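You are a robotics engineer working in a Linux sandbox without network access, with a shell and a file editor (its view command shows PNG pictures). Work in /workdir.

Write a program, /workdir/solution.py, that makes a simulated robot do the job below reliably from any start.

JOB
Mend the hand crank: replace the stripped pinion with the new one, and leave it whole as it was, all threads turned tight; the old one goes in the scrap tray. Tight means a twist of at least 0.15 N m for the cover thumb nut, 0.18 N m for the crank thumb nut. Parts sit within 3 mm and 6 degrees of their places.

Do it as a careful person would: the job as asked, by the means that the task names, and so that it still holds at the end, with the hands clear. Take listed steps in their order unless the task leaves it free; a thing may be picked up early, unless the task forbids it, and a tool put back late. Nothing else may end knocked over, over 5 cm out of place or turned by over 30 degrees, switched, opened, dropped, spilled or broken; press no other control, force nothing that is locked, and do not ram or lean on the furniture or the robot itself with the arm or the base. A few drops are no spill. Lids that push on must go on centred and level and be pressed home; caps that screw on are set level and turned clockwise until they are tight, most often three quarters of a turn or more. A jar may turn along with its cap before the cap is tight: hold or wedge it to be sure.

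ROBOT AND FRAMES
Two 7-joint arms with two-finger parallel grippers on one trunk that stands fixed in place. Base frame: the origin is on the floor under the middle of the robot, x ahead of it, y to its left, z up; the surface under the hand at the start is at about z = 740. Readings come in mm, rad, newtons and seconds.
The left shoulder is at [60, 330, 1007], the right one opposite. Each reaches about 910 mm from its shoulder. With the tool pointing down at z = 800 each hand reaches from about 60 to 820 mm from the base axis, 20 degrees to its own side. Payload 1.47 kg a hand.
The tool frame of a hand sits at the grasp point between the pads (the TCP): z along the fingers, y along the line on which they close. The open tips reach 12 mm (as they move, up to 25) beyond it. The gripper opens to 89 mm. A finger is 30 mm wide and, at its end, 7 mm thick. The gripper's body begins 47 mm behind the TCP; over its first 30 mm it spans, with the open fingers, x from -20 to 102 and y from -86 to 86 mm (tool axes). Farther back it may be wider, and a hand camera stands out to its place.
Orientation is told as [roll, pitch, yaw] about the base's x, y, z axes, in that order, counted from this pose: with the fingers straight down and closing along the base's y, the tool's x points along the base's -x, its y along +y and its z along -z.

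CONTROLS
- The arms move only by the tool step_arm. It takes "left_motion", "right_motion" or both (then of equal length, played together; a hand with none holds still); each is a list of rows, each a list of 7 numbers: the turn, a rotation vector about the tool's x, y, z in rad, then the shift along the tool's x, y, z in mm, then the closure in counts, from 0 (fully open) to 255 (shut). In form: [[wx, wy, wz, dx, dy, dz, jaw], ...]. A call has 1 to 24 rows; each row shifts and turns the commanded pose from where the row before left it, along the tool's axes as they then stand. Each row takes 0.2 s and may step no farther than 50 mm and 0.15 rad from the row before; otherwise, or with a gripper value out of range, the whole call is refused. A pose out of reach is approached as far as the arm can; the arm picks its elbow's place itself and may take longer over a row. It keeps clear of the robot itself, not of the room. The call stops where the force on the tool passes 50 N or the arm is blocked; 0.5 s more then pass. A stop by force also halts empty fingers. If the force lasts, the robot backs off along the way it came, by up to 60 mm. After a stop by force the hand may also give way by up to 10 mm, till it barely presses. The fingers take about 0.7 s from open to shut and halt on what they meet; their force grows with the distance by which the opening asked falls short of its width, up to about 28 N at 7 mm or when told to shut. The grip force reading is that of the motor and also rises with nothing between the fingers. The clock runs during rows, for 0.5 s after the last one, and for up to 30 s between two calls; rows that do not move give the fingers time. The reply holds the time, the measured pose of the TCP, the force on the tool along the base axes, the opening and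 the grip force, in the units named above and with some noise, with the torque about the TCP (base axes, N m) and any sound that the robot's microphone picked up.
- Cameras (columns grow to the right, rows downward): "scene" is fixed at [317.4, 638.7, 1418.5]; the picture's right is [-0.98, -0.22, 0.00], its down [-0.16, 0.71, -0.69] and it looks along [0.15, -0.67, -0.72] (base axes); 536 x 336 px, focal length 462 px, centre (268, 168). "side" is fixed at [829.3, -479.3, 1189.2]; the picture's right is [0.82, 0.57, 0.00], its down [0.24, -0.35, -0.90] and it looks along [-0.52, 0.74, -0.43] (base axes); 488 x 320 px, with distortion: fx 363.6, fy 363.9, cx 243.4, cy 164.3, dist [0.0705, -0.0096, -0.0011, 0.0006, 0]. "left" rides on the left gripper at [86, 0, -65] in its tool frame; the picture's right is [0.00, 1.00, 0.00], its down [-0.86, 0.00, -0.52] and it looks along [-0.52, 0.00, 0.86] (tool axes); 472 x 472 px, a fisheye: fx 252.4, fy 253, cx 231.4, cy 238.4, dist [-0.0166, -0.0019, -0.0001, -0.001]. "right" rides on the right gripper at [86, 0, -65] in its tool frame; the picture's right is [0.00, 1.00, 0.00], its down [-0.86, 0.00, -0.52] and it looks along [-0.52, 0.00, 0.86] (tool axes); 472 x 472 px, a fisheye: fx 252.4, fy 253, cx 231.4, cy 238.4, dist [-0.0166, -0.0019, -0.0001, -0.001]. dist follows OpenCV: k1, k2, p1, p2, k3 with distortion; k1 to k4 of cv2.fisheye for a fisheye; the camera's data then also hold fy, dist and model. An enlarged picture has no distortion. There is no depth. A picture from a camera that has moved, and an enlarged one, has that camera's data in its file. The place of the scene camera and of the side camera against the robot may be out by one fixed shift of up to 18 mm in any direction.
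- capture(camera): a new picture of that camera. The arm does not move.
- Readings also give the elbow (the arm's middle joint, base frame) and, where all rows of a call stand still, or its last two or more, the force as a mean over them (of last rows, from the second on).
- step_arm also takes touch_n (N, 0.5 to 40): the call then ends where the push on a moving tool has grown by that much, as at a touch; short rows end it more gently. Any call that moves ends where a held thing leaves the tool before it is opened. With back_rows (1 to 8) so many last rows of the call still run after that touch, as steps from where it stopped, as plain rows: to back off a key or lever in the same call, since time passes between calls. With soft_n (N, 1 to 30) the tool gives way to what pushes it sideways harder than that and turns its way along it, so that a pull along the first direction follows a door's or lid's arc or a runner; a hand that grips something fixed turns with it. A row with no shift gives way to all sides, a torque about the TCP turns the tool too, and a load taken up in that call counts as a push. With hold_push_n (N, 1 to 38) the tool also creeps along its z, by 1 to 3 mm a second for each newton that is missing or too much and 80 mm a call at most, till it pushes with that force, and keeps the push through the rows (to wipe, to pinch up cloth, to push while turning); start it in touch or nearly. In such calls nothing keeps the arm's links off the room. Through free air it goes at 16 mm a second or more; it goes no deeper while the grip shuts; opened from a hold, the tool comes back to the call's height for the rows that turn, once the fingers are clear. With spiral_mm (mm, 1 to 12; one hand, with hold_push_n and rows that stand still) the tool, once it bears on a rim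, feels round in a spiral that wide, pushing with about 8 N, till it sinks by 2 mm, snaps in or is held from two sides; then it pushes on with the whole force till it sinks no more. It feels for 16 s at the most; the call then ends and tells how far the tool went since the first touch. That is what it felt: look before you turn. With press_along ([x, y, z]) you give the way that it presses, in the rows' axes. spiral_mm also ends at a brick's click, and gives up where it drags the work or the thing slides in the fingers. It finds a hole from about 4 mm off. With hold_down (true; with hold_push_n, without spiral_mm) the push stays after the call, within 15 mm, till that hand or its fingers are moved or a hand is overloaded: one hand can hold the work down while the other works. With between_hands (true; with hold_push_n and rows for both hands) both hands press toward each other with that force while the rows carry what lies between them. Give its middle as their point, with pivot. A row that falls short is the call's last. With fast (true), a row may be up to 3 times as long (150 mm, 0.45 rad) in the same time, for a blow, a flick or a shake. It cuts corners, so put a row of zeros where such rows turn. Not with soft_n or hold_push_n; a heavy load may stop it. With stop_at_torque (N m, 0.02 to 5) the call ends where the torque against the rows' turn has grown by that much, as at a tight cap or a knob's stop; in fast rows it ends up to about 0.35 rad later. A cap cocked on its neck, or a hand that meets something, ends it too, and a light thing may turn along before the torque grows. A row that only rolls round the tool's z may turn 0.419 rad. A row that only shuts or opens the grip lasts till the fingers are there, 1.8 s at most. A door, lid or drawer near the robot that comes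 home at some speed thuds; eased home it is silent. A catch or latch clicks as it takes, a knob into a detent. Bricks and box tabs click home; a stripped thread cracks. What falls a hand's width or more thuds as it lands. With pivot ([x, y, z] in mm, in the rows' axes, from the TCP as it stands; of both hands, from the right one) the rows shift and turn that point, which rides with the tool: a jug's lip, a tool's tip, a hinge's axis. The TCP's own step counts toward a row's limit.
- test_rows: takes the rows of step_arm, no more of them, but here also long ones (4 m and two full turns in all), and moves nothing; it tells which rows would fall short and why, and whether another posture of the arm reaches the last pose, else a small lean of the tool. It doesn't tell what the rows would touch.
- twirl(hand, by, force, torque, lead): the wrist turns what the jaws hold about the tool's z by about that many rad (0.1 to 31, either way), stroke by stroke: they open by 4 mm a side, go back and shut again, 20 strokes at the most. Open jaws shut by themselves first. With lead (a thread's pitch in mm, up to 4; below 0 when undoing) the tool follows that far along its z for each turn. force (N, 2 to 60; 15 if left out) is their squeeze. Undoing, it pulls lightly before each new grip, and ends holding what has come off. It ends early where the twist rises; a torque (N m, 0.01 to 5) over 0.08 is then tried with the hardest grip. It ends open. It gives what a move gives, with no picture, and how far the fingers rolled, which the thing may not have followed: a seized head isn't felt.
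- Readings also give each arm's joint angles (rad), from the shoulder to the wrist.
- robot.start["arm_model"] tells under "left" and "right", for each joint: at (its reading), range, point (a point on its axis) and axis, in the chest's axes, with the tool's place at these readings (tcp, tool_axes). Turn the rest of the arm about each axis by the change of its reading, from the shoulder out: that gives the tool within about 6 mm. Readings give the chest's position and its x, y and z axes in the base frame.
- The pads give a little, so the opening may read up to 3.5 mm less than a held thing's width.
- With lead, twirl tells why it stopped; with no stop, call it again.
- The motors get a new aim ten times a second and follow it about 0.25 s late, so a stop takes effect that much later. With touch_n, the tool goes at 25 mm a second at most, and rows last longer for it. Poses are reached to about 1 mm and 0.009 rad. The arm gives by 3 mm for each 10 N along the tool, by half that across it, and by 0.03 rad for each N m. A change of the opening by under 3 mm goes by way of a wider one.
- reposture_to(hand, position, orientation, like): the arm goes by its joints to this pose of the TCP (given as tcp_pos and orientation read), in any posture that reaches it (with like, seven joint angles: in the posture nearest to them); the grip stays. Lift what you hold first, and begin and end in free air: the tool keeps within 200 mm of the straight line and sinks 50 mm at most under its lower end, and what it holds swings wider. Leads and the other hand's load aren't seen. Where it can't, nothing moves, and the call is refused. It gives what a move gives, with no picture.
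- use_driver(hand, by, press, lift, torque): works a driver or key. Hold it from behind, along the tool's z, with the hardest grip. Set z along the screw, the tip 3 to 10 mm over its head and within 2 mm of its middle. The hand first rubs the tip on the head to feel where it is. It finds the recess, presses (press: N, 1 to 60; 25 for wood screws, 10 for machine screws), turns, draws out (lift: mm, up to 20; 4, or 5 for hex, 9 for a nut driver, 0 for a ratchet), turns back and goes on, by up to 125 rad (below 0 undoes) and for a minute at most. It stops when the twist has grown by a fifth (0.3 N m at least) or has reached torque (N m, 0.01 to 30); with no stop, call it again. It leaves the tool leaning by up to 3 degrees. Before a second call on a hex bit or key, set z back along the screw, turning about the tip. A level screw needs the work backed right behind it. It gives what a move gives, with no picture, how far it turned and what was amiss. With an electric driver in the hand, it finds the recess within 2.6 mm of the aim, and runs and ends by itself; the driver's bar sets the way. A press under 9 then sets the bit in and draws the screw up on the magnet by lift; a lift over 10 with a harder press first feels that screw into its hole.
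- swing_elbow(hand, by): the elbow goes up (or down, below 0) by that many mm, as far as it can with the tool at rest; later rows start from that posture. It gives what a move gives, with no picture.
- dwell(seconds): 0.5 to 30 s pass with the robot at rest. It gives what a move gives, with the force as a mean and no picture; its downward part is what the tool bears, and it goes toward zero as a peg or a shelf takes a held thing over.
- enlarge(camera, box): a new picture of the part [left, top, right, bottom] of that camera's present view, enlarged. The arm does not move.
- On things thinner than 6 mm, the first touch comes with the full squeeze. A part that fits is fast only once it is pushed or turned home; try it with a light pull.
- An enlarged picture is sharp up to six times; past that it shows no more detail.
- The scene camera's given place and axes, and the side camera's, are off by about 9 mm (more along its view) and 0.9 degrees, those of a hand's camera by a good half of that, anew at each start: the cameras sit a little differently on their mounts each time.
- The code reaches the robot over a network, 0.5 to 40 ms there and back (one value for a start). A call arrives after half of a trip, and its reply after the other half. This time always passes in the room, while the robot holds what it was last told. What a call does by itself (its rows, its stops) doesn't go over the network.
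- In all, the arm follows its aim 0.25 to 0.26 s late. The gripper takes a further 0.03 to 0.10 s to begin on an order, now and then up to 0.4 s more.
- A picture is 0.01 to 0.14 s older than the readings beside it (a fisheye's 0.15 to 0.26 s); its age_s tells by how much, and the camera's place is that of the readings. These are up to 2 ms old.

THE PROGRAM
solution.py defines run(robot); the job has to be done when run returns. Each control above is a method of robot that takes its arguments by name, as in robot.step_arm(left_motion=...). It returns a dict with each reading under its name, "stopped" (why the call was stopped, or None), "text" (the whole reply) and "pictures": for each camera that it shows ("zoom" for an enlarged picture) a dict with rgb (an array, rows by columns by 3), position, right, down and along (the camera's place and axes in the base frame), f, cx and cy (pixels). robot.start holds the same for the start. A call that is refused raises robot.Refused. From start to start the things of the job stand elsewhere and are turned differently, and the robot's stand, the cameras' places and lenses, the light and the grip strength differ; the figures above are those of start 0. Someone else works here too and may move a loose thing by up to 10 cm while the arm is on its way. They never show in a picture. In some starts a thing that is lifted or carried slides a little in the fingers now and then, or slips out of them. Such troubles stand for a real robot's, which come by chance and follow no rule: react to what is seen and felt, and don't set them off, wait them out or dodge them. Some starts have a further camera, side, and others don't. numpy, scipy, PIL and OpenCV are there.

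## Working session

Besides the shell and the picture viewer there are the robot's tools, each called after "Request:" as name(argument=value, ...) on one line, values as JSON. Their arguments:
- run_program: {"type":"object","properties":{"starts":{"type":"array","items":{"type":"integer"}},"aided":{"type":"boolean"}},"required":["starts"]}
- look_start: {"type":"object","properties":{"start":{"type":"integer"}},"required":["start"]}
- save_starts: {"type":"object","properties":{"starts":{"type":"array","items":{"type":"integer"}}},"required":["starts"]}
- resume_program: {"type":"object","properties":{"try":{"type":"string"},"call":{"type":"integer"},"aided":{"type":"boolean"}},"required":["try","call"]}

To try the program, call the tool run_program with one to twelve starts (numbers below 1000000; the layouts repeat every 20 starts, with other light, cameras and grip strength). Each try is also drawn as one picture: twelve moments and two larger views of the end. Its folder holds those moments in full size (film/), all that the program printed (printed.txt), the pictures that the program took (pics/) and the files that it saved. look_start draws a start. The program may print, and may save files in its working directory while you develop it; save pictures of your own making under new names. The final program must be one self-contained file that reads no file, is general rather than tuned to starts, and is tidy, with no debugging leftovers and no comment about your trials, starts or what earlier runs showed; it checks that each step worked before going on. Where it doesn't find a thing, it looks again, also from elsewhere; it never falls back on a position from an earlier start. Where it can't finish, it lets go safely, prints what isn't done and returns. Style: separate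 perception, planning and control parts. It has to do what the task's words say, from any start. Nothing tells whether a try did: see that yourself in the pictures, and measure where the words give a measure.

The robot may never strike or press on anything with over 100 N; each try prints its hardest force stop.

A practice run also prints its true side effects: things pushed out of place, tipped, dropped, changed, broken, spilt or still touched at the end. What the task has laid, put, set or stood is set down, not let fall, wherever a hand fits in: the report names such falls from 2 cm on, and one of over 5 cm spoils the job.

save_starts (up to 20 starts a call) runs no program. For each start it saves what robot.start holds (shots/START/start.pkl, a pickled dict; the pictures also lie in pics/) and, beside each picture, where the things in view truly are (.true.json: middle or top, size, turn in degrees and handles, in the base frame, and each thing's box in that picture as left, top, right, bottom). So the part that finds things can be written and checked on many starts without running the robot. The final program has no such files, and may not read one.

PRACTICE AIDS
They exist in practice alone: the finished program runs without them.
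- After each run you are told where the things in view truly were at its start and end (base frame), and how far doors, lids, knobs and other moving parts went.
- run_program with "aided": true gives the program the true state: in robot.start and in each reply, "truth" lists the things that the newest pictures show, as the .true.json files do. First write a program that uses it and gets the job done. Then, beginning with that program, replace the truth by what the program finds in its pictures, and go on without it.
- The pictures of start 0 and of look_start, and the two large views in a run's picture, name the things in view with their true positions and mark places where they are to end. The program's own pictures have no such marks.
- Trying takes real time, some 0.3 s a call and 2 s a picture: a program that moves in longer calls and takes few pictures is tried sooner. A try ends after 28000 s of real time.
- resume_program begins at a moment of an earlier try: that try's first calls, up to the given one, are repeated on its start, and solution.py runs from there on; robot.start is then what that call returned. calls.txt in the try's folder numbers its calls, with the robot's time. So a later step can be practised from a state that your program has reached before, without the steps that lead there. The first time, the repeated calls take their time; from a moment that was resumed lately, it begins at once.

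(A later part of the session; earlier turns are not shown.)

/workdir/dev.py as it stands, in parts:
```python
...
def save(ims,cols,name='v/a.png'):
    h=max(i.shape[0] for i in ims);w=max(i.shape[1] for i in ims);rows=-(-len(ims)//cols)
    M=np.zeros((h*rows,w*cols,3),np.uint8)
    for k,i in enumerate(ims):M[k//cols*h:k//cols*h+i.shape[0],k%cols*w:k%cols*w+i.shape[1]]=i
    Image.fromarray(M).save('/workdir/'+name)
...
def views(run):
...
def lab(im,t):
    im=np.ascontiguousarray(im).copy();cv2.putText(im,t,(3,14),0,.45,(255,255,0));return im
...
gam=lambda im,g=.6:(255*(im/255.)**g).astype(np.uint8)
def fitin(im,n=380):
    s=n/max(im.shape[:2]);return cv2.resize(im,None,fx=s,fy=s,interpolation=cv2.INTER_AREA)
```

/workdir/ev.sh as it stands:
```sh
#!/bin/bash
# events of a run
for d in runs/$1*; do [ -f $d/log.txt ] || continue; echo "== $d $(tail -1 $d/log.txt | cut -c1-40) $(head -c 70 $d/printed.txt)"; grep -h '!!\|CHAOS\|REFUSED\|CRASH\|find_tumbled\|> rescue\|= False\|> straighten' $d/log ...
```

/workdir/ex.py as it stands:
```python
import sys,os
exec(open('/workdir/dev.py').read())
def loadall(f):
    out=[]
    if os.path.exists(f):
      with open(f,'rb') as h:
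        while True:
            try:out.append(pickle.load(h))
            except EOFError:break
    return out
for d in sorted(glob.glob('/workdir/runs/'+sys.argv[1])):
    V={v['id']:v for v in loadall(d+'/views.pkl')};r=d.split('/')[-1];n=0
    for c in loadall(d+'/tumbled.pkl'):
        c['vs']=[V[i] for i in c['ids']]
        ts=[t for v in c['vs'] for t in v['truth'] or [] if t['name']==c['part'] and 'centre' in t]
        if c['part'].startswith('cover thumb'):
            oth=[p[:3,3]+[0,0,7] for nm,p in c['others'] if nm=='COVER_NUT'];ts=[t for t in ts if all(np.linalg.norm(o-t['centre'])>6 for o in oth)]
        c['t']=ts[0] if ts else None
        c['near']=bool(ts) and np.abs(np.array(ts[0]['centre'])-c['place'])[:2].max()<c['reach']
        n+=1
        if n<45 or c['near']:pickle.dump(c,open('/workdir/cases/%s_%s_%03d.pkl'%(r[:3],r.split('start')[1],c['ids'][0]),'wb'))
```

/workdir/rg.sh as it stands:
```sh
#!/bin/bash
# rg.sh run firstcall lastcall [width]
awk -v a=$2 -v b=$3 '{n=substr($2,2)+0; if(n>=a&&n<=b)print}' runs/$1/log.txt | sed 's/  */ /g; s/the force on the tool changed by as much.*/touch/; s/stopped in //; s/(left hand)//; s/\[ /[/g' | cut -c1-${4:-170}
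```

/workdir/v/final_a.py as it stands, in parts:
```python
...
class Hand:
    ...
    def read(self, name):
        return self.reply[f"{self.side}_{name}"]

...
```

Request:
run_program(starts=[201,203,206,208,204,210,211,212,216,217], aided=true)

```text
start 201: the program ran to its end; ended at 4286 s after 2691 calls; force stops 0; side effects: none; picture: runs/031_start201/film.png
truly, at the start (base frame, mm): hand crank body middle [344.0, 102.0, 796.0], turned -74.0 degrees; new pinion middle [527.0, 5.0, 760.0], turned -40.0 degrees; gear cover middle [348.0, 91.0, 793.0], turned -74.0 degrees; crank arm middle [337.0, 127.0, 843.0], turned -74.0 degrees; cover thumb nut middle [317.0, 47.0, 806.0], turned -74.0 degrees; cover thumb nut middle [396.0, 70.0, 806.0], turned -74.0 degrees; crank thumb nut middle [344.0, 103.0, 835.0], turned -74.0 degrees; scrap top [370.0, -106.0, 756.0], turned -86.0 degrees; scrap tray middle [370.0, -106.0, 763.0], turned -86.0 degrees; hand crank board middle [425.0, 90.0, 755.0], turned -90.0 degrees; hand crank leaflet middle [727.0, 93.0, 873.0], turned -98.0 degrees; blue shorts middle [596.0, -445.0, 771.0]; grey mending basket middle [610.0, -444.0, 770.0], turned -90.0 degrees
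truly, at the end (base frame, mm): hand crank body middle [345.0, 101.0, 796.0], turned -74.0 degrees; large gear middle [345.0, 102.0, 795.0], turned -74.0 degrees; new pinion middle [357.0, 56.0, 786.0], turned -34.0 degrees; gear cover middle [349.0, 90.0, 793.0], turned -75.0 degrees; crank arm middle [338.0, 126.0, 843.0], turned -75.0 degrees; cover thumb nut middle [318.0, 47.0, 806.0], turned -153.0 degrees; cover thumb nut middle [397.0, 69.0, 806.0], turned 125.0 degrees; crank thumb nut middle [345.0, 102.0, 835.0], turned -101.0 degrees; stripped pinion middle [371.0, -106.0, 764.0], turned -117.0 degrees; scrap top [370.0, -106.0, 756.0], turned -86.0 degrees; hand crank board middle [425.0, 90.0, 755.0], turned -90.0 degrees; folded blue shorts middle [370.0, -622.0, 763.0], turned -90.0 degrees; scrap tray middle [370.0, -106.0, 763.0], turned -86.0 degrees; folded blue shorts middle [356.0, -630.0, 747.0], turned -91.0 degrees; hand crank leaflet middle [731.0, 93.0, 873.0], turned -98.0 degrees; blue shorts middle [596.0, -445.0, 771.0]

start 203: the program ran to its end; ended at 2649 s after 1645 calls; force stops 0; side effects: none; picture: runs/031_start203/film.png
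truly, at the start (base frame, mm): hand crank body middle [490.0, 309.0, 796.0], turned -115.0 degrees; new pinion middle [419.0, 3.0, 760.0], turned -56.0 degrees; gear cover middle [485.0, 299.0, 793.0], turned -115.0 degrees; crank arm middle [501.0, 333.0, 843.0], turned -115.0 degrees; cover thumb nut middle [434.0, 286.0, 806.0], turned -115.0 degrees; cover thumb nut middle [508.0, 251.0, 806.0], turned -115.0 degrees; crank thumb nut middle [490.0, 310.0, 835.0], turned -115.0 degrees; scrap top [314.0, -38.0, 756.0], turned -165.0 degrees; scrap tray middle [314.0, -38.0, 763.0], turned -165.0 degrees; hand crank board middle [425.0, 190.0, 755.0], turned -90.0 degrees; hand crank leaflet middle [721.0, 217.0, 873.0], turned -87.0 degrees; blue shorts middle [596.0, -345.0, 771.0]
truly, at the end (base frame, mm): hand crank body middle [491.0, 309.0, 796.0], turned -115.0 degrees; large gear middle [492.0, 309.0, 795.0], turned -115.0 degrees; new pinion middle [472.0, 266.0, 786.0], turned -55.0 degrees; gear cover middle [487.0, 299.0, 793.0], turned -115.0 degrees; crank arm middle [503.0, 332.0, 843.0], turned -116.0 degrees; cover thumb nut middle [435.0, 285.0, 806.0], turned 156.0 degrees; cover thumb nut middle [510.0, 251.0, 806.0], turned 48.0 degrees; crank thumb nut middle [492.0, 310.0, 835.0], turned 155.0 degrees; stripped pinion middle [315.0, -38.0, 764.0], turned -176.0 degrees; scrap top [314.0, -38.0, 756.0], turned -165.0 degrees; hand crank board middle [426.0, 190.0, 755.0], turned -90.0 degrees; hand crank leaflet middle [722.0, 217.0, 873.0], turned -87.0 degrees; folded blue shorts middle [370.0, -522.0, 763.0], turned -90.0 degrees; folded blue shorts middle [356.0, -531.0, 747.0], turned -91.0 degrees; red t-shirt middle [615.0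, 725.0, 776.0]; cream mending basket middle [610.0, 724.0, 770.0], turned -90.0 degrees

start 206: the program ran to its end; ended at 547 s after 297 calls; force stops 0; side effects: none; picture: runs/031_start206/film.png
truly, at the start (base frame, mm): hand crank body middle [531.0, 192.0, 796.0], turned -122.0 degrees; new pinion middle [367.0, -40.0, 760.0], turned 161.0 degrees; gear cover middle [525.0, 182.0, 793.0], turned -122.0 degrees; crank arm middle [545.0, 214.0, 843.0], turned -122.0 degrees; cover thumb nut middle [472.0, 175.0, 806.0], turned -122.0 degrees; cover thumb nut middle [541.0, 132.0, 806.0], turned -122.0 degrees; crank thumb nut middle [531.0, 193.0, 835.0], turned -122.0 degrees; scrap top [497.0, -83.0, 756.0], turned 138.0 degrees; scrap tray middle [497.0, -83.0, 763.0], turned 138.0 degrees; hand crank board middle [475.0, 140.0, 755.0], turned -90.0 degrees; red t-shirt middle [665.0, 675.0, 776.0]; cream mending basket middle [660.0, 674.0, 770.0], turned -90.0 degrees; blue shorts middle [646.0, -395.0, 771.0]; hand crank leaflet middle [781.0, 135.0, 873.0], turned -94.0 degrees
truly, at the end (base frame, mm): hand crank body middle [531.0, 192.0, 796.0], turned -122.0 degrees; new pinion middle [367.0, -40.0, 760.0], turned 161.0 degrees; gear cover middle [525.0, 182.0, 793.0], turned -122.0 degrees; crank arm middle [546.0, 215.0, 843.0], turned -123.0 degrees; cover thumb nut middle [472.0, 175.0, 806.0], turned -122.0 degrees; cover thumb nut middle [541.0, 132.0, 806.0], turned -122.0 degrees; crank thumb nut middle [653.0, 208.0, 747.0], turned 150.0 degrees; scrap top [497.0, -83.0, 756.0], turned 138.0 degrees; hand crank leaflet middle [781.0, 135.0, 873.0], turned -94.0 degrees; folded blue shorts middle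 [420.0, -572.0, 763.0], turned -90.0 degrees; hand crank board middle [475.0, 140.0, 755.0], turned -90.0 degrees; folded blue shorts middle [406.0, -581.0, 747.0], turned -91.0 degrees; scrap tray middle [497.0, -83.0, 763.0], turned 138.0 degrees
Stopped: the hand can't get at the crank thumb nut. Not done: taking off the crank thumb nut; taking off the crank arm; taking off the cover thumb nut; taking off the cover thumb nut; taking off the gear cover; scrapping the stripped pinion; putting on the new pinion; putting on the gear cover; putting on the cover thumb nut; putting on the cover thumb nut; putting on the crank arm; putting on the crank thumb nut; checking the crank.

start 208: the program ran to its end; ended at 2630 s after 1639 calls; force stops 0; side effects: none; picture: runs/031_start208/film.png
truly, at the start (base frame, mm): hand crank body middle [450.0, 217.0, 796.0], turned -87.0 degrees; new pinion middle [463.0, -4.0, 760.0], turned 178.0 degrees; gear cover middle [451.0, 206.0, 793.0], turned -87.0 degrees; crank arm middle [449.0, 243.0, 843.0], turned -87.0 degrees; cover thumb nut middle [412.0, 170.0, 806.0], turned -87.0 degrees; cover thumb nut middle [494.0, 174.0, 806.0], turned -87.0 degrees; crank thumb nut middle [450.0, 218.0, 835.0], turned -87.0 degrees; scrap top [392.0, -100.0, 756.0], turned -90.0 degrees; scrap tray middle [392.0, -100.0, 763.0], turned -90.0 degrees; hand crank board middle [462.0, 190.0, 755.0], turned -90.0 degrees; hand crank leaflet middle [731.0, 201.0, 873.0], turned -90.0 degrees
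truly, at the end (base frame, mm): hand crank body middle [450.0, 218.0, 796.0], turned -88.0 degrees; large gear middle [450.0, 219.0, 795.0], turned -88.0 degrees; new pinion middle [452.0, 171.0, 786.0], turned 172.0 degrees; gear cover middle [451.0, 207.0, 793.0], turned -88.0 degrees; crank arm middle [449.0, 244.0, 843.0], turned -89.0 degrees; cover thumb nut middle [411.0, 171.0, 806.0], turned 119.0 degrees; cover thumb nut middle [493.0, 175.0, 806.0], turned 128.0 degrees; crank thumb nut middle [450.0, 219.0, 835.0], turned -137.0 degrees; stripped pinion middle [393.0, -99.0, 764.0], turned 0.0 degrees; scrap top [392.0, -100.0, 756.0], turned -90.0 degrees; hand crank board middle [462.0, 190.0, 755.0], turned -90.0 degrees; hand crank leaflet middle [735.0, 200.0, 873.0], turned -90.0 degrees; folded blue shorts middle [420.0, -522.0, 763.0], turned -90.0 degrees; folded blue shorts middle [406.0, -530.0, 747.0], turned -91.0 degrees; scrap tray middle [392.0, -100.0, 763.0], turned -90.0 degrees

start 204: the program ran to its end; ended at 1810 s after 1272 calls; force stops 0; side effects: none; picture: runs/031_start204/film.png
truly, at the start (base frame, mm): hand crank body middle [642.0, 98.0, 796.0], turned -76.0 degrees; new pinion middle [657.0, -46.0, 760.0], turned 118.0 degrees; gear cover middle [645.0, 87.0, 793.0], turned -76.0 degrees; crank arm middle [636.0, 123.0, 843.0], turned -76.0 degrees; cover thumb nut middle [613.0, 44.0, 806.0], turned -76.0 degrees; cover thumb nut middle [693.0, 64.0, 806.0], turned -76.0 degrees; crank thumb nut middle [642.0, 99.0, 835.0], turned -76.0 degrees; scrap top [469.0, -93.0, 756.0], turned 180.0 degrees; hand crank board middle [575.0, 140.0, 755.0], turned -90.0 degrees; scrap tray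 middle [469.0, -93.0, 763.0], turned 180.0 degrees
truly, at the end (base frame, mm): hand crank body middle [642.0, 99.0, 796.0], turned -76.0 degrees; new pinion middle [654.0, 54.0, 786.0], turned -156.0 degrees; gear cover middle [645.0, 88.0, 793.0], turned -76.0 degrees; crank arm middle [636.0, 124.0, 843.0], turned -76.0 degrees; cover thumb nut middle [613.0, 46.0, 806.0], turned 85.0 degrees; cover thumb nut middle [693.0, 65.0, 806.0], turned 0.0 degrees; crank thumb nut middle [642.0, 100.0, 835.0], turned 102.0 degrees; stripped pinion middle [470.0, -92.0, 764.0], turned 130.0 degrees; scrap top [469.0, -92.0, 756.0], turned 180.0 degrees; hand crank board middle [575.0, 141.0, 755.0], turned -90.0 degrees; hand crank leaflet middle [859.0, 126.0, 873.0], turned -94.0 degrees; scrap tray middle [469.0, -92.0, 763.0], turned 180.0 degrees; folded blue shorts middle [520.0, -572.0, 763.0], turned -90.0 degrees; folded blue shorts middle [506.0, -580.0, 747.0], turned -91.0 degrees

start 210: the program ran to its end; ended at 1751 s after 1199 calls; force stops 0; side effects: none; picture: runs/031_start210/film.png
truly, at the start (base frame, mm): hand crank body middle [382.0, 90.0, 796.0], turned -53.0 degrees; new pinion middle [321.0, -44.0, 760.0], turned 45.0 degrees; gear cover middle [389.0, 81.0, 793.0], turned -53.0 degrees; crank arm middle [366.0, 111.0, 843.0], turned -53.0 degrees; cover thumb nut middle [376.0, 30.0, 806.0], turned -53.0 degrees; cover thumb nut middle [442.0, 79.0, 806.0], turned -53.0 degrees; crank thumb nut middle [381.0, 91.0, 835.0], turned -53.0 degrees; scrap top [499.0, -95.0, 756.0], turned 58.0 degrees; scrap tray middle [499.0, -95.0, 763.0], turned 58.0 degrees; red t-shirt middle [615.0, 626.0, 776.0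]; cream mending basket middle [610.0, 624.0, 770.0], turned -90.0 degrees; hand crank leaflet middle [749.0, 79.0, 873.0], turned -89.0 degrees; hand crank board middle [425.0, 90.0, 755.0], turned -90.0 degrees; blue shorts middle [596.0, -445.0, 771.0]
truly, at the end (base frame, mm): hand crank body middle [380.0, 91.0, 796.0], turned -53.0 degrees; new pinion middle [408.0, 53.0, 786.0], turned -153.0 degrees; gear cover middle [387.0, 82.0, 793.0], turned -53.0 degrees; crank arm middle [365.0, 112.0, 843.0], turned -55.0 degrees; cover thumb nut middle [374.0, 30.0, 806.0], turned -85.0 degrees; cover thumb nut middle [440.0, 79.0, 806.0], turned 80.0 degrees; crank thumb nut middle [379.0, 91.0, 835.0], turned -157.0 degrees; stripped pinion middle [498.0, -93.0, 764.0], turned -32.0 degrees; scrap top [498.0, -95.0, 756.0], turned 58.0 degrees; hand crank board middle [424.0, 90.0, 755.0], turned -90.0 degrees; folded blue shorts middle [370.0, -622.0, 763.0], turned -90.0 degrees; scrap tray middle [498.0, -95.0, 763.0], turned 58.0 degrees; folded blue shorts middle [356.0, -630.0, 747.0], turned -91.0 degrees; hand crank leaflet middle [749.0, 79.0, 873.0], turned -89.0 degrees; blue shorts middle [596.0, -445.0, 771.0]; grey mending basket middle [610.0, -444.0, 770.0], turned -90.0 degrees

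start 211: the program ran to its end; ended at 2076 s after 1345 calls; force stops 0; side effects: none; picture: runs/031_start211/film.png
truly, at the start (base frame, mm): hand crank body middle [624.0, 321.0, 796.0], turned -115.0 degrees; new pinion middle [688.0, 164.0, 760.0], turned 25.0 degrees; gear cover middle [619.0, 311.0, 793.0], turned -115.0 degrees; crank arm middle [635.0, 345.0, 843.0], turned -115.0 degrees; cover thumb nut middle [567.0, 298.0, 806.0], turned -115.0 degrees; cover thumb nut middle [642.0, 263.0, 806.0], turned -115.0 degrees; crank thumb nut middle [624.0, 322.0, 835.0], turned -115.0 degrees; scrap top [505.0, -100.0, 756.0], turned -90.0 degrees; scrap tray middle [505.0, -100.0, 763.0], turned -90.0 degrees; hand crank board middle [575.0, 190.0, 755.0], turned -90.0 degrees
truly, at the end (base frame, mm): hand crank body middle [624.0, 320.0, 796.0], turned -115.0 degrees; large gear middle [624.0, 321.0, 795.0], turned -115.0 degrees; new pinion middle [604.0, 278.0, 786.0], turned -75.0 degrees; gear cover middle [620.0, 310.0, 793.0], turned -116.0 degrees; crank arm middle [554.0, 472.0, 782.0], turned 99.0 degrees; cover thumb nut middle [568.0, 297.0, 806.0], turned 86.0 degrees; cover thumb nut middle [642.0, 262.0, 806.0], turned 88.0 degrees; crank thumb nut middle [522.0, 358.0, 759.0], turned 113.0 degrees; stripped pinion middle [506.0, -100.0, 764.0], turned -140.0 degrees; scrap top [505.0, -100.0, 756.0], turned -90.0 degrees; hand crank board middle [575.0, 190.0, 755.0], turned -90.0 degrees; folded blue shorts middle [520.0, -522.0, 763.0], turned -90.0 degrees; folded blue shorts middle [506.0, -530.0, 747.0], turned -91.0 degrees; folded red t-shirt middle [515.0, 901.0, 771.0], turned -89.0 degrees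; folded red t-shirt middle [525.0, 905.0, 750.0], turned -91.0 degrees
Stopped: the crank arm keeps getting away. Not done: putting on the crank arm; putting on the crank thumb nut; checking the crank.

start 212: the program ran to its end; ended at 1483 s after 1020 calls; force stops 0; side effects: none; picture: runs/031_start212/film.png
truly, at the start (base frame, mm): hand crank body middle [625.0, 102.0, 796.0], turned -103.0 degrees; new pinion middle [604.0, 263.0, 760.0], turned -168.0 degrees; gear cover middle [623.0, 91.0, 793.0], turned -103.0 degrees; crank arm middle [631.0, 127.0, 843.0], turned -103.0 degrees; cover thumb nut middle [575.0, 67.0, 806.0], turned -103.0 degrees; cover thumb nut middle [655.0, 49.0, 806.0], turned -103.0 degrees; crank thumb nut middle [625.0, 103.0, 835.0], turned -103.0 degrees; scrap top [468.0, -89.0, 756.0], turned -104.0 degrees; scrap tray middle [468.0, -89.0, 763.0], turned -104.0 degrees; hand crank board middle [575.0, 140.0, 755.0], turned -90.0 degrees; hand crank leaflet middle [842.0, 215.0, 873.0], turned -90.0 degrees
truly, at the end (base frame, mm): hand crank body middle [626.0, 101.0, 796.0], turned -104.0 degrees; large gear middle [626.0, 102.0, 795.0], turned -104.0 degrees; new pinion middle [615.0, 55.0, 786.0], turned 156.0 degrees; gear cover middle [623.0, 90.0, 793.0], turned -104.0 degrees; crank arm middle [632.0, 126.0, 843.0], turned -105.0 degrees; cover thumb nut middle [575.0, 67.0, 806.0], turned 72.0 degrees; cover thumb nut middle [655.0, 48.0, 806.0], turned -87.0 degrees; crank thumb nut middle [626.0, 102.0, 835.0], turned 98.0 degrees; stripped pinion middle [469.0, -89.0, 764.0], turned 6.0 degrees; scrap top [468.0, -89.0, 756.0], turned -104.0 degrees; hand crank board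 middle [575.0, 140.0, 755.0], turned -90.0 degrees; hand crank leaflet middle [842.0, 215.0, 873.0], turned -90.0 degrees; scrap tray middle [468.0, -89.0, 763.0], turned -104.0 degrees; folded blue shorts middle [520.0, -572.0, 763.0], turned -90.0 degrees; folded blue shorts middle [506.0, -580.0, 747.0], turned -91.0 degrees

start 216: the program ran to its end; ended at 1716 s after 1166 calls; force stops 0; side effects: none; picture: runs/031_start216/film.png
truly, at the start (base frame, mm): hand crank body middle [524.0, 274.0, 796.0], turned -42.0 degrees; new pinion middle [423.0, 97.0, 760.0], turned 100.0 degrees; gear cover middle [532.0, 266.0, 793.0], turned -42.0 degrees; crank arm middle [504.0, 291.0, 843.0], turned -42.0 degrees; cover thumb nut middle [530.0, 213.0, 806.0], turned -42.0 degrees; cover thumb nut middle [585.0, 274.0, 806.0], turned -42.0 degrees; crank thumb nut middle [523.0, 274.0, 835.0], turned -42.0 degrees; scrap top [539.0, -100.0, 756.0], turned 178.0 degrees; scrap tray middle [539.0, -100.0, 763.0], turned 178.0 degrees; hand crank board middle [525.0, 140.0, 755.0], turned -90.0 degrees; hand crank leaflet middle [828.0, 133.0, 873.0], turned -89.0 degrees
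truly, at the end (base frame, mm): hand crank body middle [523.0, 273.0, 796.0], turned -42.0 degrees; new pinion middle [558.0, 241.0, 786.0], turned 118.0 degrees; gear cover middle [531.0, 265.0, 793.0], turned -42.0 degrees; crank arm middle [504.0, 291.0, 843.0], turned -43.0 degrees; cover thumb nut middle [529.0, 212.0, 806.0], turned 160.0 degrees; cover thumb nut middle [584.0, 273.0, 806.0], turned 36.0 degrees; crank thumb nut middle [522.0, 274.0, 835.0], turned 76.0 degrees; stripped pinion middle [540.0, -100.0, 764.0], turned -72.0 degrees; scrap top [539.0, -100.0, 756.0], turned 178.0 degrees; hand crank board middle [525.0, 140.0, 755.0], turned -90.0 degrees; folded blue shorts middle [470.0, -572.0, 763.0], turned -90.0 degrees; folded blue shorts middle [456.0, -580.0, 747.0], turned -91.0 degrees; hand crank leaflet middle [828.0, 133.0, 873.0], turned -89.0 degrees; scrap tray middle [539.0, -100.0, 763.0], turned 178.0 degrees

start 217: the program ran to its end; ended at 1571 s after 1052 calls; force stops 0; side effects: none; picture: runs/031_start217/film.png
truly, at the start (base frame, mm): hand crank body middle [541.0, 170.0, 796.0], turned -95.0 degrees; new pinion middle [376.0, 143.0, 760.0], turned -145.0 degrees; gear cover middle [540.0, 159.0, 793.0], turned -95.0 degrees; crank arm middle [544.0, 196.0, 843.0], turned -95.0 degrees; cover thumb nut middle [497.0, 129.0, 806.0], turned -95.0 degrees; cover thumb nut middle [578.0, 122.0, 806.0], turned -95.0 degrees; crank thumb nut middle [541.0, 171.0, 835.0], turned -95.0 degrees; scrap top [427.0, -67.0, 756.0], turned -156.0 degrees; scrap tray middle [427.0, -67.0, 763.0], turned -156.0 degrees; hand crank board middle [475.0, 190.0, 755.0], turned -90.0 degrees; hand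 crank leaflet middle [747.0, 266.0, 873.0], turned -89.0 degrees
truly, at the end (base frame, mm): hand crank body middle [540.0, 170.0, 796.0], turned -95.0 degrees; large gear middle [540.0, 171.0, 795.0], turned -95.0 degrees; new pinion middle [536.0, 124.0, 786.0], turned -155.0 degrees; gear cover middle [540.0, 159.0, 793.0], turned -95.0 degrees; crank arm middle [543.0, 196.0, 843.0], turned -97.0 degrees; cover thumb nut middle [495.0, 129.0, 806.0], turned 13.0 degrees; cover thumb nut middle [577.0, 122.0, 806.0], turned 59.0 degrees; crank thumb nut middle [540.0, 171.0, 835.0], turned 89.0 degrees; stripped pinion middle [428.0, -67.0, 764.0], turned -26.0 degrees; scrap top [427.0, -67.0, 756.0], turned -156.0 degrees; hand crank board middle [475.0, 190.0, 755.0], turned -90.0 degrees; hand crank leaflet middle [747.0, 266.0, 873.0], turned -89.0 degrees; folded blue shorts middle [420.0, -522.0, 763.0], turned -90.0 degrees; folded blue shorts middle [406.0, -530.0, 747.0], turned -91.0 degrees; scrap tray middle [427.0, -67.0, 763.0], turned -156.0 degrees
```

```bash
cd /workdir; rm -rf runs/031_*/pics; ./ev.sh 031_start206 300; ./ev.sh 031_start211 330 | tail -9; ./ev.sh 031_start201 420
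```

```text
== runs/031_start206  547.0 #297 END cpu 187 Stopped: the hand can't get at the crank thumb nut. Not done: taking o

#111 crank nut edge (654 206 798; #137 v23 H116 m=0.54 err 86 tilt 89/0 z-5; #149 v27 H88 m=0.46 err 184 tilt 79/0 z-5; #164 v31 H76 m=0.51 err 99 tilt 88/0 z-5; #176 v35 H120 m=0.46 err 93 tilt 64/0 z-5; #189 v39 H76 m=0.48 err 145 tilt 95/0 z-5(2 misses) ; #228 v51 H61 m=0.49 err 132 tilt 89/0 z-5
#296 !! rescue Failure the hand can't get at the crank nut in recover/rescue
#639 new pinion row 5/6 (618 259 824; #664 v119 H60 m=0.63 err 4 tilt 124/35 z29; #664 rescue; #702 v125 H3 m=0.73 err 1 tilt 1/0 z8
#781 cover nut row 2/4 (542 297 824; #806 v146 H47 m=0.83 err 1 tilt 1/0 z7; #806 rescue
#1016 !! reach_for Lost the hand can't get at the crank arm in fit/bring/take/reach_for; #1038 v182 H3 m=0.83 err 1 tilt 5/4 z30; #1038 rescue
#1063 !! reach_for Lost the hand can't get at the crank arm in fit/bring/take/reach_for; #1085 v192 H3 m=0.82 err 1 tilt 5/4 z30; #1085 rescue
#1110 !! reach_for Lost the hand can't get at the crank arm in fit/bring/take/reach_for; #1134 v202 H3 m=0.82 err 1 tilt 5/4 z30; #1134 rescue
#1159 !! reach_for Lost the hand can't get at the crank arm in fit/bring/take/reach_for; #1181 v212 H3 m=0.82 err 1 tilt 5/4 z30; #1181 rescue
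#1206 !! reach_for Lost the hand can't get at the crank arm in fit/bring/take/reach_for; #1228 v222 H3 m=0.83 err 2 tilt 5/4 z30; #1228 rescue
#1253 !! reach_for Lost the hand can't get at the crank arm in fit/bring/take/reach_for; #1277 v232 H3 m=0.80 err 2 tilt 5/4 z30; #1277 rescue
#1302 !! reach_for Lost the hand can't get at the crank arm in fit/bring/take/reach_for; #1324 v242 H3 m=0.82 err 1 tilt 5/4 z30; #1324 rescue
== runs/031_start201 4285.9 #2691 END cpu 996 

#110 crank nut edge (605 141 762; #138 v23 H47 m=0.52 err 223 tilt 90/0 z-5(1 misses) ; #163 v31 H61 m=0.49 err 232 tilt 83/0 z-5(1 misses) ; #177 REFUSED reposture_to it found no way there; nothing moved; #190 v39 H120 m=0.48 err 262 tilt 109/0 z-5(1 misses) ; #218 v47 H88 m=0.49 err 277 tilt 2/0 z-5; #230 v51 H120 m=0.53 err 276 tilt 64/0 z-5; #243 v55 H61 m=0.54 err 247 tilt 94/0 z-5(2 misses) ; #284 v67 H76 m=0.4
#495 cover nut edge (590 120 752(5 misses) ; #589 v125 H47 m=0.47 err 100 tilt 88/0 z7(1 misses) ; #613 v133 H46 m=0.46 err 129 tilt 57/0 z7(4 misses) ; #680 v153 H3 m=0.86 err 1 tilt 29/29 z10; #680 rescue
#747 stripped pinion edge (608 160 769; #774 v168 H24 m=0.40 err 264 tilt 83/0 z-4(4 misses) ; #838 v188 H24 m=0.58 err 246 tilt 87/0 z-4; #851 v192 H58 m=0.54 err 247 tilt 119/0 z-4(2 misses) ; #892 v204 H58 m=0.43 err 265 tilt 83/0 z-4; #907 v208 H36 m=0.45 err 253 tilt 109/0 z-4; #919 v212 H23 m=0.41 err 181 tilt 164/0 z-4(1 misses) ; #947 v220 H3 m=0.64 err 1 tilt 10/0 z8; #947 rescue
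#954 !! rescue Lost the stripped pinion was not caught in recover/rescue(7 misses) ; #1070 v254 H36 m=0.51 err 249 tilt 92/0 z-4; #1082 v258 H58 m=0.44 err 258 tilt 85/0 z-4; #1097 v262 H60 m=0.41 err 200 tilt 85/0 z-4(1 misses) ; #1123 v270 H58 m=0.52 err 253 tilt 68/0 z-4; #1140 v274 H3 m=0.63 err 1 tilt 173/0 z8; #1140 rescue
#1146 !! rescue Lost the stripped pinion was not caught in recover/rescue(8 misses) ; #1277 v312 H36 m=0.52 err 253 tilt 59/0 z-4; #1289 v316 H58 m=0.42 err 256 tilt 86/0 z-4(2 misses) ; #1329 v328 H58 m=0.52 err 252 tilt 118/0 z-4; #1346 v332 H3 m=0.65 err 1 tilt 9/0 z8; #1346 rescue
#1351 !! rescue Lost the stripped pinion was not caught in recover/rescue(8 misses) ; #1477 v370 H36 m=0.52 err 254 tilt 59/0 z-4; #1489 v374 H58 m=0.45 err 245 tilt 93/0 z-4(2 misses) ; #1529 v386 H58 m=0.51 err 252 tilt 63/0 z-4; #1546 v390 H3 m=0.61 err 2 tilt 10/0 z8; #1560 v394 H3 m=0.42 err 68 tilt 65/0 z8; #1574 v398 H3 m=0.44 err 63 tilt 69/0 z8(1 misses) ; #1602 v406 H3 m=0.65 err 157 tilt 97/0 z8; #1602 res
#1607 !! rescue Lost the stripped pinion was not caught in recover/rescue; #1631 v412 H24 m=0.40 err 264 tilt 83/0 z-4(2 misses) ; #1667 v424 H34 m=0.44 err 292 tilt 111/0 z-4(1 misses) ; #1694 v432 H34 m=0.41 err 279 tilt 158/0 z-4(1 misses) ; #1721 v440 H34 m=0.47 err 281 tilt 168/0 z-4; #1733 v444 H16 m=0.40 err 181 tilt 129/0 z-4(3 misses) ; #1784 v460 H23 m=0.47 err 321 tilt 94/0 z-4; #1801 v464 H3 m=0.67 err 15
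#1806 !! rescue Lost the stripped pinion was not caught in recover/rescue(3 misses) ; #1866 v482 H34 m=0.43 err 292 tilt 110/0 z-4(1 misses) ; #1890 v490 H34 m=0.44 err 280 tilt 158/0 z-4(6 misses) ; #1983 v518 H23 m=0.43 err 320 tilt 96/0 z-4; #1998 v522 H3 m=0.62 err 155 tilt 97/0 z8; #2012 v526 H3 m=0.59 err 152 tilt 96/0 z8(2 misses) ; #2053 v538 H3 m=0.45 err 276 tilt 74/0 z8; #2067 v542 H3 m=0.63 err 1 tilt 9/0
#2073 !! rescue Lost the stripped pinion was not caught in recover/rescue(7 misses) ; #2188 v576 H36 m=0.47 err 241 tilt 63/0 z-4; #2200 v580 H58 m=0.42 err 255 tilt 64/0 z-4(2 misses) ; #2240 v592 H58 m=0.50 err 254 tilt 93/0 z-4; #2257 v596 H3 m=0.64 err 1 tilt 6/0 z8; #2257 rescue; #2400 < press_on = False
```

```bash
cd /workdir && grep -h "find_tumbled" runs/031_start206/log.txt | tail -2 | cut -c1-200; ./rg.sh 031_start206 285 297 170 | tail -12;  ./rg.sh 031_start201 947 955 170; ./rg.sh 031_start201 1346 1352 170; ./rg.sh 031_start201 2257 2266 170; grep -h "crank arm\|parking" runs/031_start211/log.txt | tail -4 | cut -c1-200
```

```text
 490.2 #283   < find_tumbled v67 CRANK_NUT [520. -16.] H22 m=0.49 err 297 tilt 111/0 z-5 = (477.2 -27.1 775.8 | -113.0 23.2 -158.9)
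 515.5 #296   < find_tumbled v71 CRANK_NUT [660. 198.] H3 m=0.89 err 1 tilt 1/0 z7 = (653.0 207.1 740.1 | 0.5 -0.4 21.8)
 505.2 #287 . r1 [574.8, 216.8, 910.0] [0. 0. 2.92] F [-0.2, 0.2, -1.0] T -0.02 w 89.1 j [0. 0.2 0.2 0. ] 
 507.6 #288 . r9 [662.9, 200.6, 983.0] [0. 0. -2.15] F [0.0, 0.5, -0.6] T 0.01 w 89.1 j [0.2 0.5 0. 1.2] 
 510.9 #291 . r9 [684.0, 192.4, 971.8] [0. -0. 2.92] F [-0.1, -0.8, -0.4] T 0.0 w 89.1 j [0.1 0.6 0.2 0.1] 
 514.5 #294 . r9 [661.7, 194.1, 982.9] [0. 0. 1.72] F [-0.3, 0.9, 0.2] T -0.01 w 89.1 j [-0.1 0.5 0.4 -1.1] 
 515.5 #296 < find_tumbled v71 CRANK_NUT [660. 198.] H3 m=0.89 err 1 tilt 1/0 z7 = (653.0 207.1 740.1 | 0.5 -0.4 21.8)
 515.5 #296 < locate = (653.0 207.1 740.1 | 0.5 -0.4 21.8)
 515.5 #296 > rescue crank thumb nut []
 515.5 #296 !! rescue Failure the hand can't get at the crank thumb nut in recover/rescue
 515.5 #296 > give_up 
 547.0 #297 . r3 touch=10 [661.5, 193.4, 1006.8] [0. 0. 1.72] F [0.2, 1.0, 0.9] T 0.01 w 89.1 j [-0.1 0.5 0.4 -1.1] 
 547.0 #297 END cpu 187
1550.9 #947 < find_tumbled v220 PINION [613. 149.] H3 m=0.64 err 1 tilt 10/0 z8 = (626.5 162.4 739.8 | -5.5 7.8 177.5)
1550.9 #947 < locate = (626.5 162.4 739.8 | -5.5 7.8 177.5)
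1550.9 #947 > rescue stripped pinion []
1550.9 #947 > straighten 
1565.4 #948 . r11 [509.5, 190.2, 1007.2] [-0. 0. -3.14] F [1.3, -0.1, 0.0] T 0.01 w 88.5 j [-0.3 -0. 0.6 0.3] 
1567.0 #949 . reposture_to [469.8, 310.1, 1006.4] [-0. 0. -3.14] F [0.3, 0.8, 0.5] T 0.04 w 88.5 j [0. -0.2 0. 0.1] 
1569.4 #950 . r1 [470.0, 310.2, 1006.4] [0. -0. -3.14] F [0.3, 0.1, -0.3] T 0.01 w 35.9 j [0. -0.2 0. 0. ] 
1574.3 #951 . r22 [620.5, 156.7, 819.1] [0.05 -0.06 0.22] F [-0.5, 0.2, -0.6] T 0.01 w 35.9 j [0.1 0.6 0.3 -2.4] 
1575.0 #952 . r1 [620.9, 156.0, 810.6] [0.06 -0.06 0.22] F [-0.1, -0.1, 0.8] T 0.01 w 35.9 j [0.1 0.6 0.3 -2.4] 
1575.7 #953 . r1 touch=4.0 [620.9, 156.1, 810.7] [0.06 -0.06 0.22] F [0.1, 0.0, 0.4] T 0.02 w 35.9 j [0.1 0.6 0.3 -2.4] 
1577.9 #954 . r5 touch=4.0 [619.8, 159.3, 778.4] [0.05 -0.06 0.22] F [1.2, 0.2, -0.4] T 0.02 w 35.9 j [0.1 0.6 0.2 -2.4] STOP row 5 : touch
1577.9 #954 !! rescue Lost the stripped pinion was not caught in recover/rescue
1577.9 #954 > stand_back 
1580.0 #955 . r5 touch=10 [619.8, 156.2, 818.0] [0.05 -0.06 0.22] F [0.8, -0.1, 0.0] T 0.0 w 35.9 j [0.1 0.6 0.3 -2.4] 
2244.1 #1346 < find_tumbled v332 PINION [613. 149.] H3 m=0.65 err 1 tilt 9/0 z8 = (626.4 162.7 739.7 | 8.2 -3.6 -29.5)
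2244.1 #1346 < locate = (626.4 162.7 739.7 | 8.2 -3.6 -29.5)
2244.1 #1346 > rescue stripped pinion [(620.4 159.2 770.3 | -3.2 3.9 -167.1) (607.6 153.8 767.1 | -0.6 -56.6 24.5)]
2256.5 #1347 . r1 [612.5, 145.3, 886.3] [-0. 0. 1.63] F [0.7, -0.6, -0.4] T 0.02 w 35.6 j [0. 0.5 0.3 -1.1] hardest press of base, trunk or arm so far: 46 N
2260.6 #1348 . r17 [619.0, 156.1, 819.5] [-0.07 0.58 -2.9 ] F [-1.0, -0.2, 0.3] T 0.02 w 35.6 j [1. 0.5 -0.7 1.2] hardest press of base, trunk or arm so far: 46 N
2261.3 #1349 . r1 [619.4, 156.1, 814.8] [-0.07 0.58 -2.9 ] F [-0.3, 0.0, -0.3] T 0.02 w 35.6 j [1. 0.5 -0.7 1.2] hardest press of base, trunk or arm so far: 46 N
2262.0 #1350 . r1 touch=4.0 [619.3, 155.9, 810.4] [-0.07 0.58 -2.9 ] F [0.2, 0.3, 0.0] T 0.0 w 35.6 j [1. 0.5 -0.7 1.2] hardest press of base, trunk or arm so far: 46 N
2264.0 #1351 . r4 touch=4.0 [619.9, 157.4, 783.5] [-0.07 0.58 -2.9 ] F [-0.1, 0.3, -0.2] T -0.01 w 35.6 j [1. 0.6 -0.7 1.2] STOP row 4 : touch
2264.0 #1351 !! rescue Lost the stripped pinion was not caught in recover/rescue
2264.0 #1351 > stand_back 
2266.1 #1352 . r6 touch=10 [620.6, 156.3, 824.0] [-0.07 0.58 -2.9 ] F [-0.3, -0.6, -0.3] T 0.01 w 35.6 j [1. 0.5 -0.7 1.2] hardest press of base, trunk or arm so far: 46 
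3719.3 #2257 < find_tumbled v596 PINION [613. 149.] H3 m=0.64 err 1 tilt 6/0 z8 = (625.3 162.4 739.3 | -0.7 -5.9 57.8)
3719.3 #2257 < locate = (625.3 162.4 739.3 | -0.7 -5.9 57.8)
3719.3 #2257 > rescue stripped pinion [(620.4 159.2 770.3 | -3.2 3.9 -167.1) (607.6 153.8 767.1 | -0.6 -56.6 24.5) (619.3 158.8 770.9 | 3.9 -33.3 13.9) (615.4 7.3 768.9 |
3728.4 #2258 . r1 [612.7, 145.0, 885.9] [0. 0. 1.62] F [0.6, -0.1, 0.2] T 0.03 w 32.3 j [0. 0.5 0.3 -1.1] hardest press of base, trunk or arm so far: 46 N
3733.7 #2259 . r24 [613.6, 161.6, 828.9] [0.09 -0.06 -1.49] F [-0.1, 0.5, 0.1] T 0.0 w 32.3 j [0.4 0.5 -0.1 1.8] hardest press of base, trunk or arm so far: 46 N
3735.2 #2260 . r5 [614.0, 164.6, 823.0] [0.1 -0.07 -0.83] F [-0.4, -0.4, 0.1] T 0.01 w 32.3 j [0.6 0.5 -0.3 2.5] hardest press of base, trunk or arm so far: 46 N
3735.9 #2261 . r1 [613.2, 165.0, 811.5] [0.1 -0.07 -0.83] F [0.2, -0.5, 0.0] T -0.01 w 32.3 j [0.6 0.5 -0.3 2.5] hardest press of base, trunk or arm so far: 46 N
3736.6 #2262 . r1 touch=4.0 [613.1, 164.9, 809.0] [0.1 -0.07 -0.83] F [0.8, 0.1, -0.4] T -0.01 w 32.3 j [0.6 0.5 -0.3 2.5] hardest press of base, trunk or arm so far: 46 
3738.4 #2263 . r4 touch=4.0 [616.3, 167.3, 777.8] [0.1 -0.07 -0.84] F [-0.2, 0.5, 0.1] T -0.02 w 32.3 j [0.6 0.6 -0.3 2.5] hardest press of base, trunk or arm so far: 46 
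3740.1 #2264 . r6 touch=3.0 [616.3, 167.3, 768.4] [0.1 -0.07 -0.83] F [-0.7, 0.2, -0.8] T 0.0 w 32.3 j [0.6 0.6 -0.3 2.5] hardest press of base, trunk or arm so far: 46 N
3741.0 #2265 . r1 [616.2, 166.9, 769.0] [0.1 -0.07 -0.84] F [-0.5, 0.9, 0.3] T 0.0 w 23.8 j [0.6 0.6 -0.3 2.5] hardest press of base, trunk or arm so far: 46 N
3741.0 #2265 > lift stripped pinion (624.9 162.0 739.2 | -0.7 -5.9 57.8) 19 12
3743.0 #2266 . r7 touch=12 [616.1, 167.6, 787.9] [0.1 -0.07 -0.83] F [0.1, -0.4, 1.0] T -0.01 w 23.8 j [0.6 0.6 -0.3 2.5] hardest press of base, trunk or arm so far: 46 N
3743.0 #2266 < lift = True
3743.0 #2266 > park 
3743.0 #2266 < parking PINION (-7.3 -0.1 -30.6 | 4.8 -1.4 -74.9) 23.80 (616.3 167.5 788.0 | - = [[519. 261. 752.] 2.31]
3743.0 #2266 > set_down [519. 261. 752.] 2.31
2006.7 #1304  > locate crank arm 0.50
2033.3 #1324  > rescue crank arm []
2057.6 #1331   > lift crank arm (548.9 500.2 752.1 | 0.0 0.0 99.1) 31 12
2060.3 #1332    < parking CRANK_ARM (12.0 -0.0 -28.0 | 0.1 0.3 -179.9) 25.80 (546.8 512.0 811.1  = [[554.  471.  752.1] -1.41]
```

```bash
cd /workdir && python3 ex.py '031_*' && python3 - <<'EOF'
import pickle,glob,os
exec(open('/workdir/dev.py').read())
V=views('031_start201');W=views('031_start206')
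ids=[220,221,222,223,406,407,464,465]
ims=[lab(fitin(gam(V[i].picture['rgb'],.8),250),str(i)) for i in ids]
k=max(i for i,v in W.items() if 'locate' in v.tag);ims+=[lab(fitin(gam(W[i].picture['rgb'],.8),250),'206 %d'%i) for i in range(k-3,k+1)]
save(ims,6)
EOF
```

```text
(no output)
```

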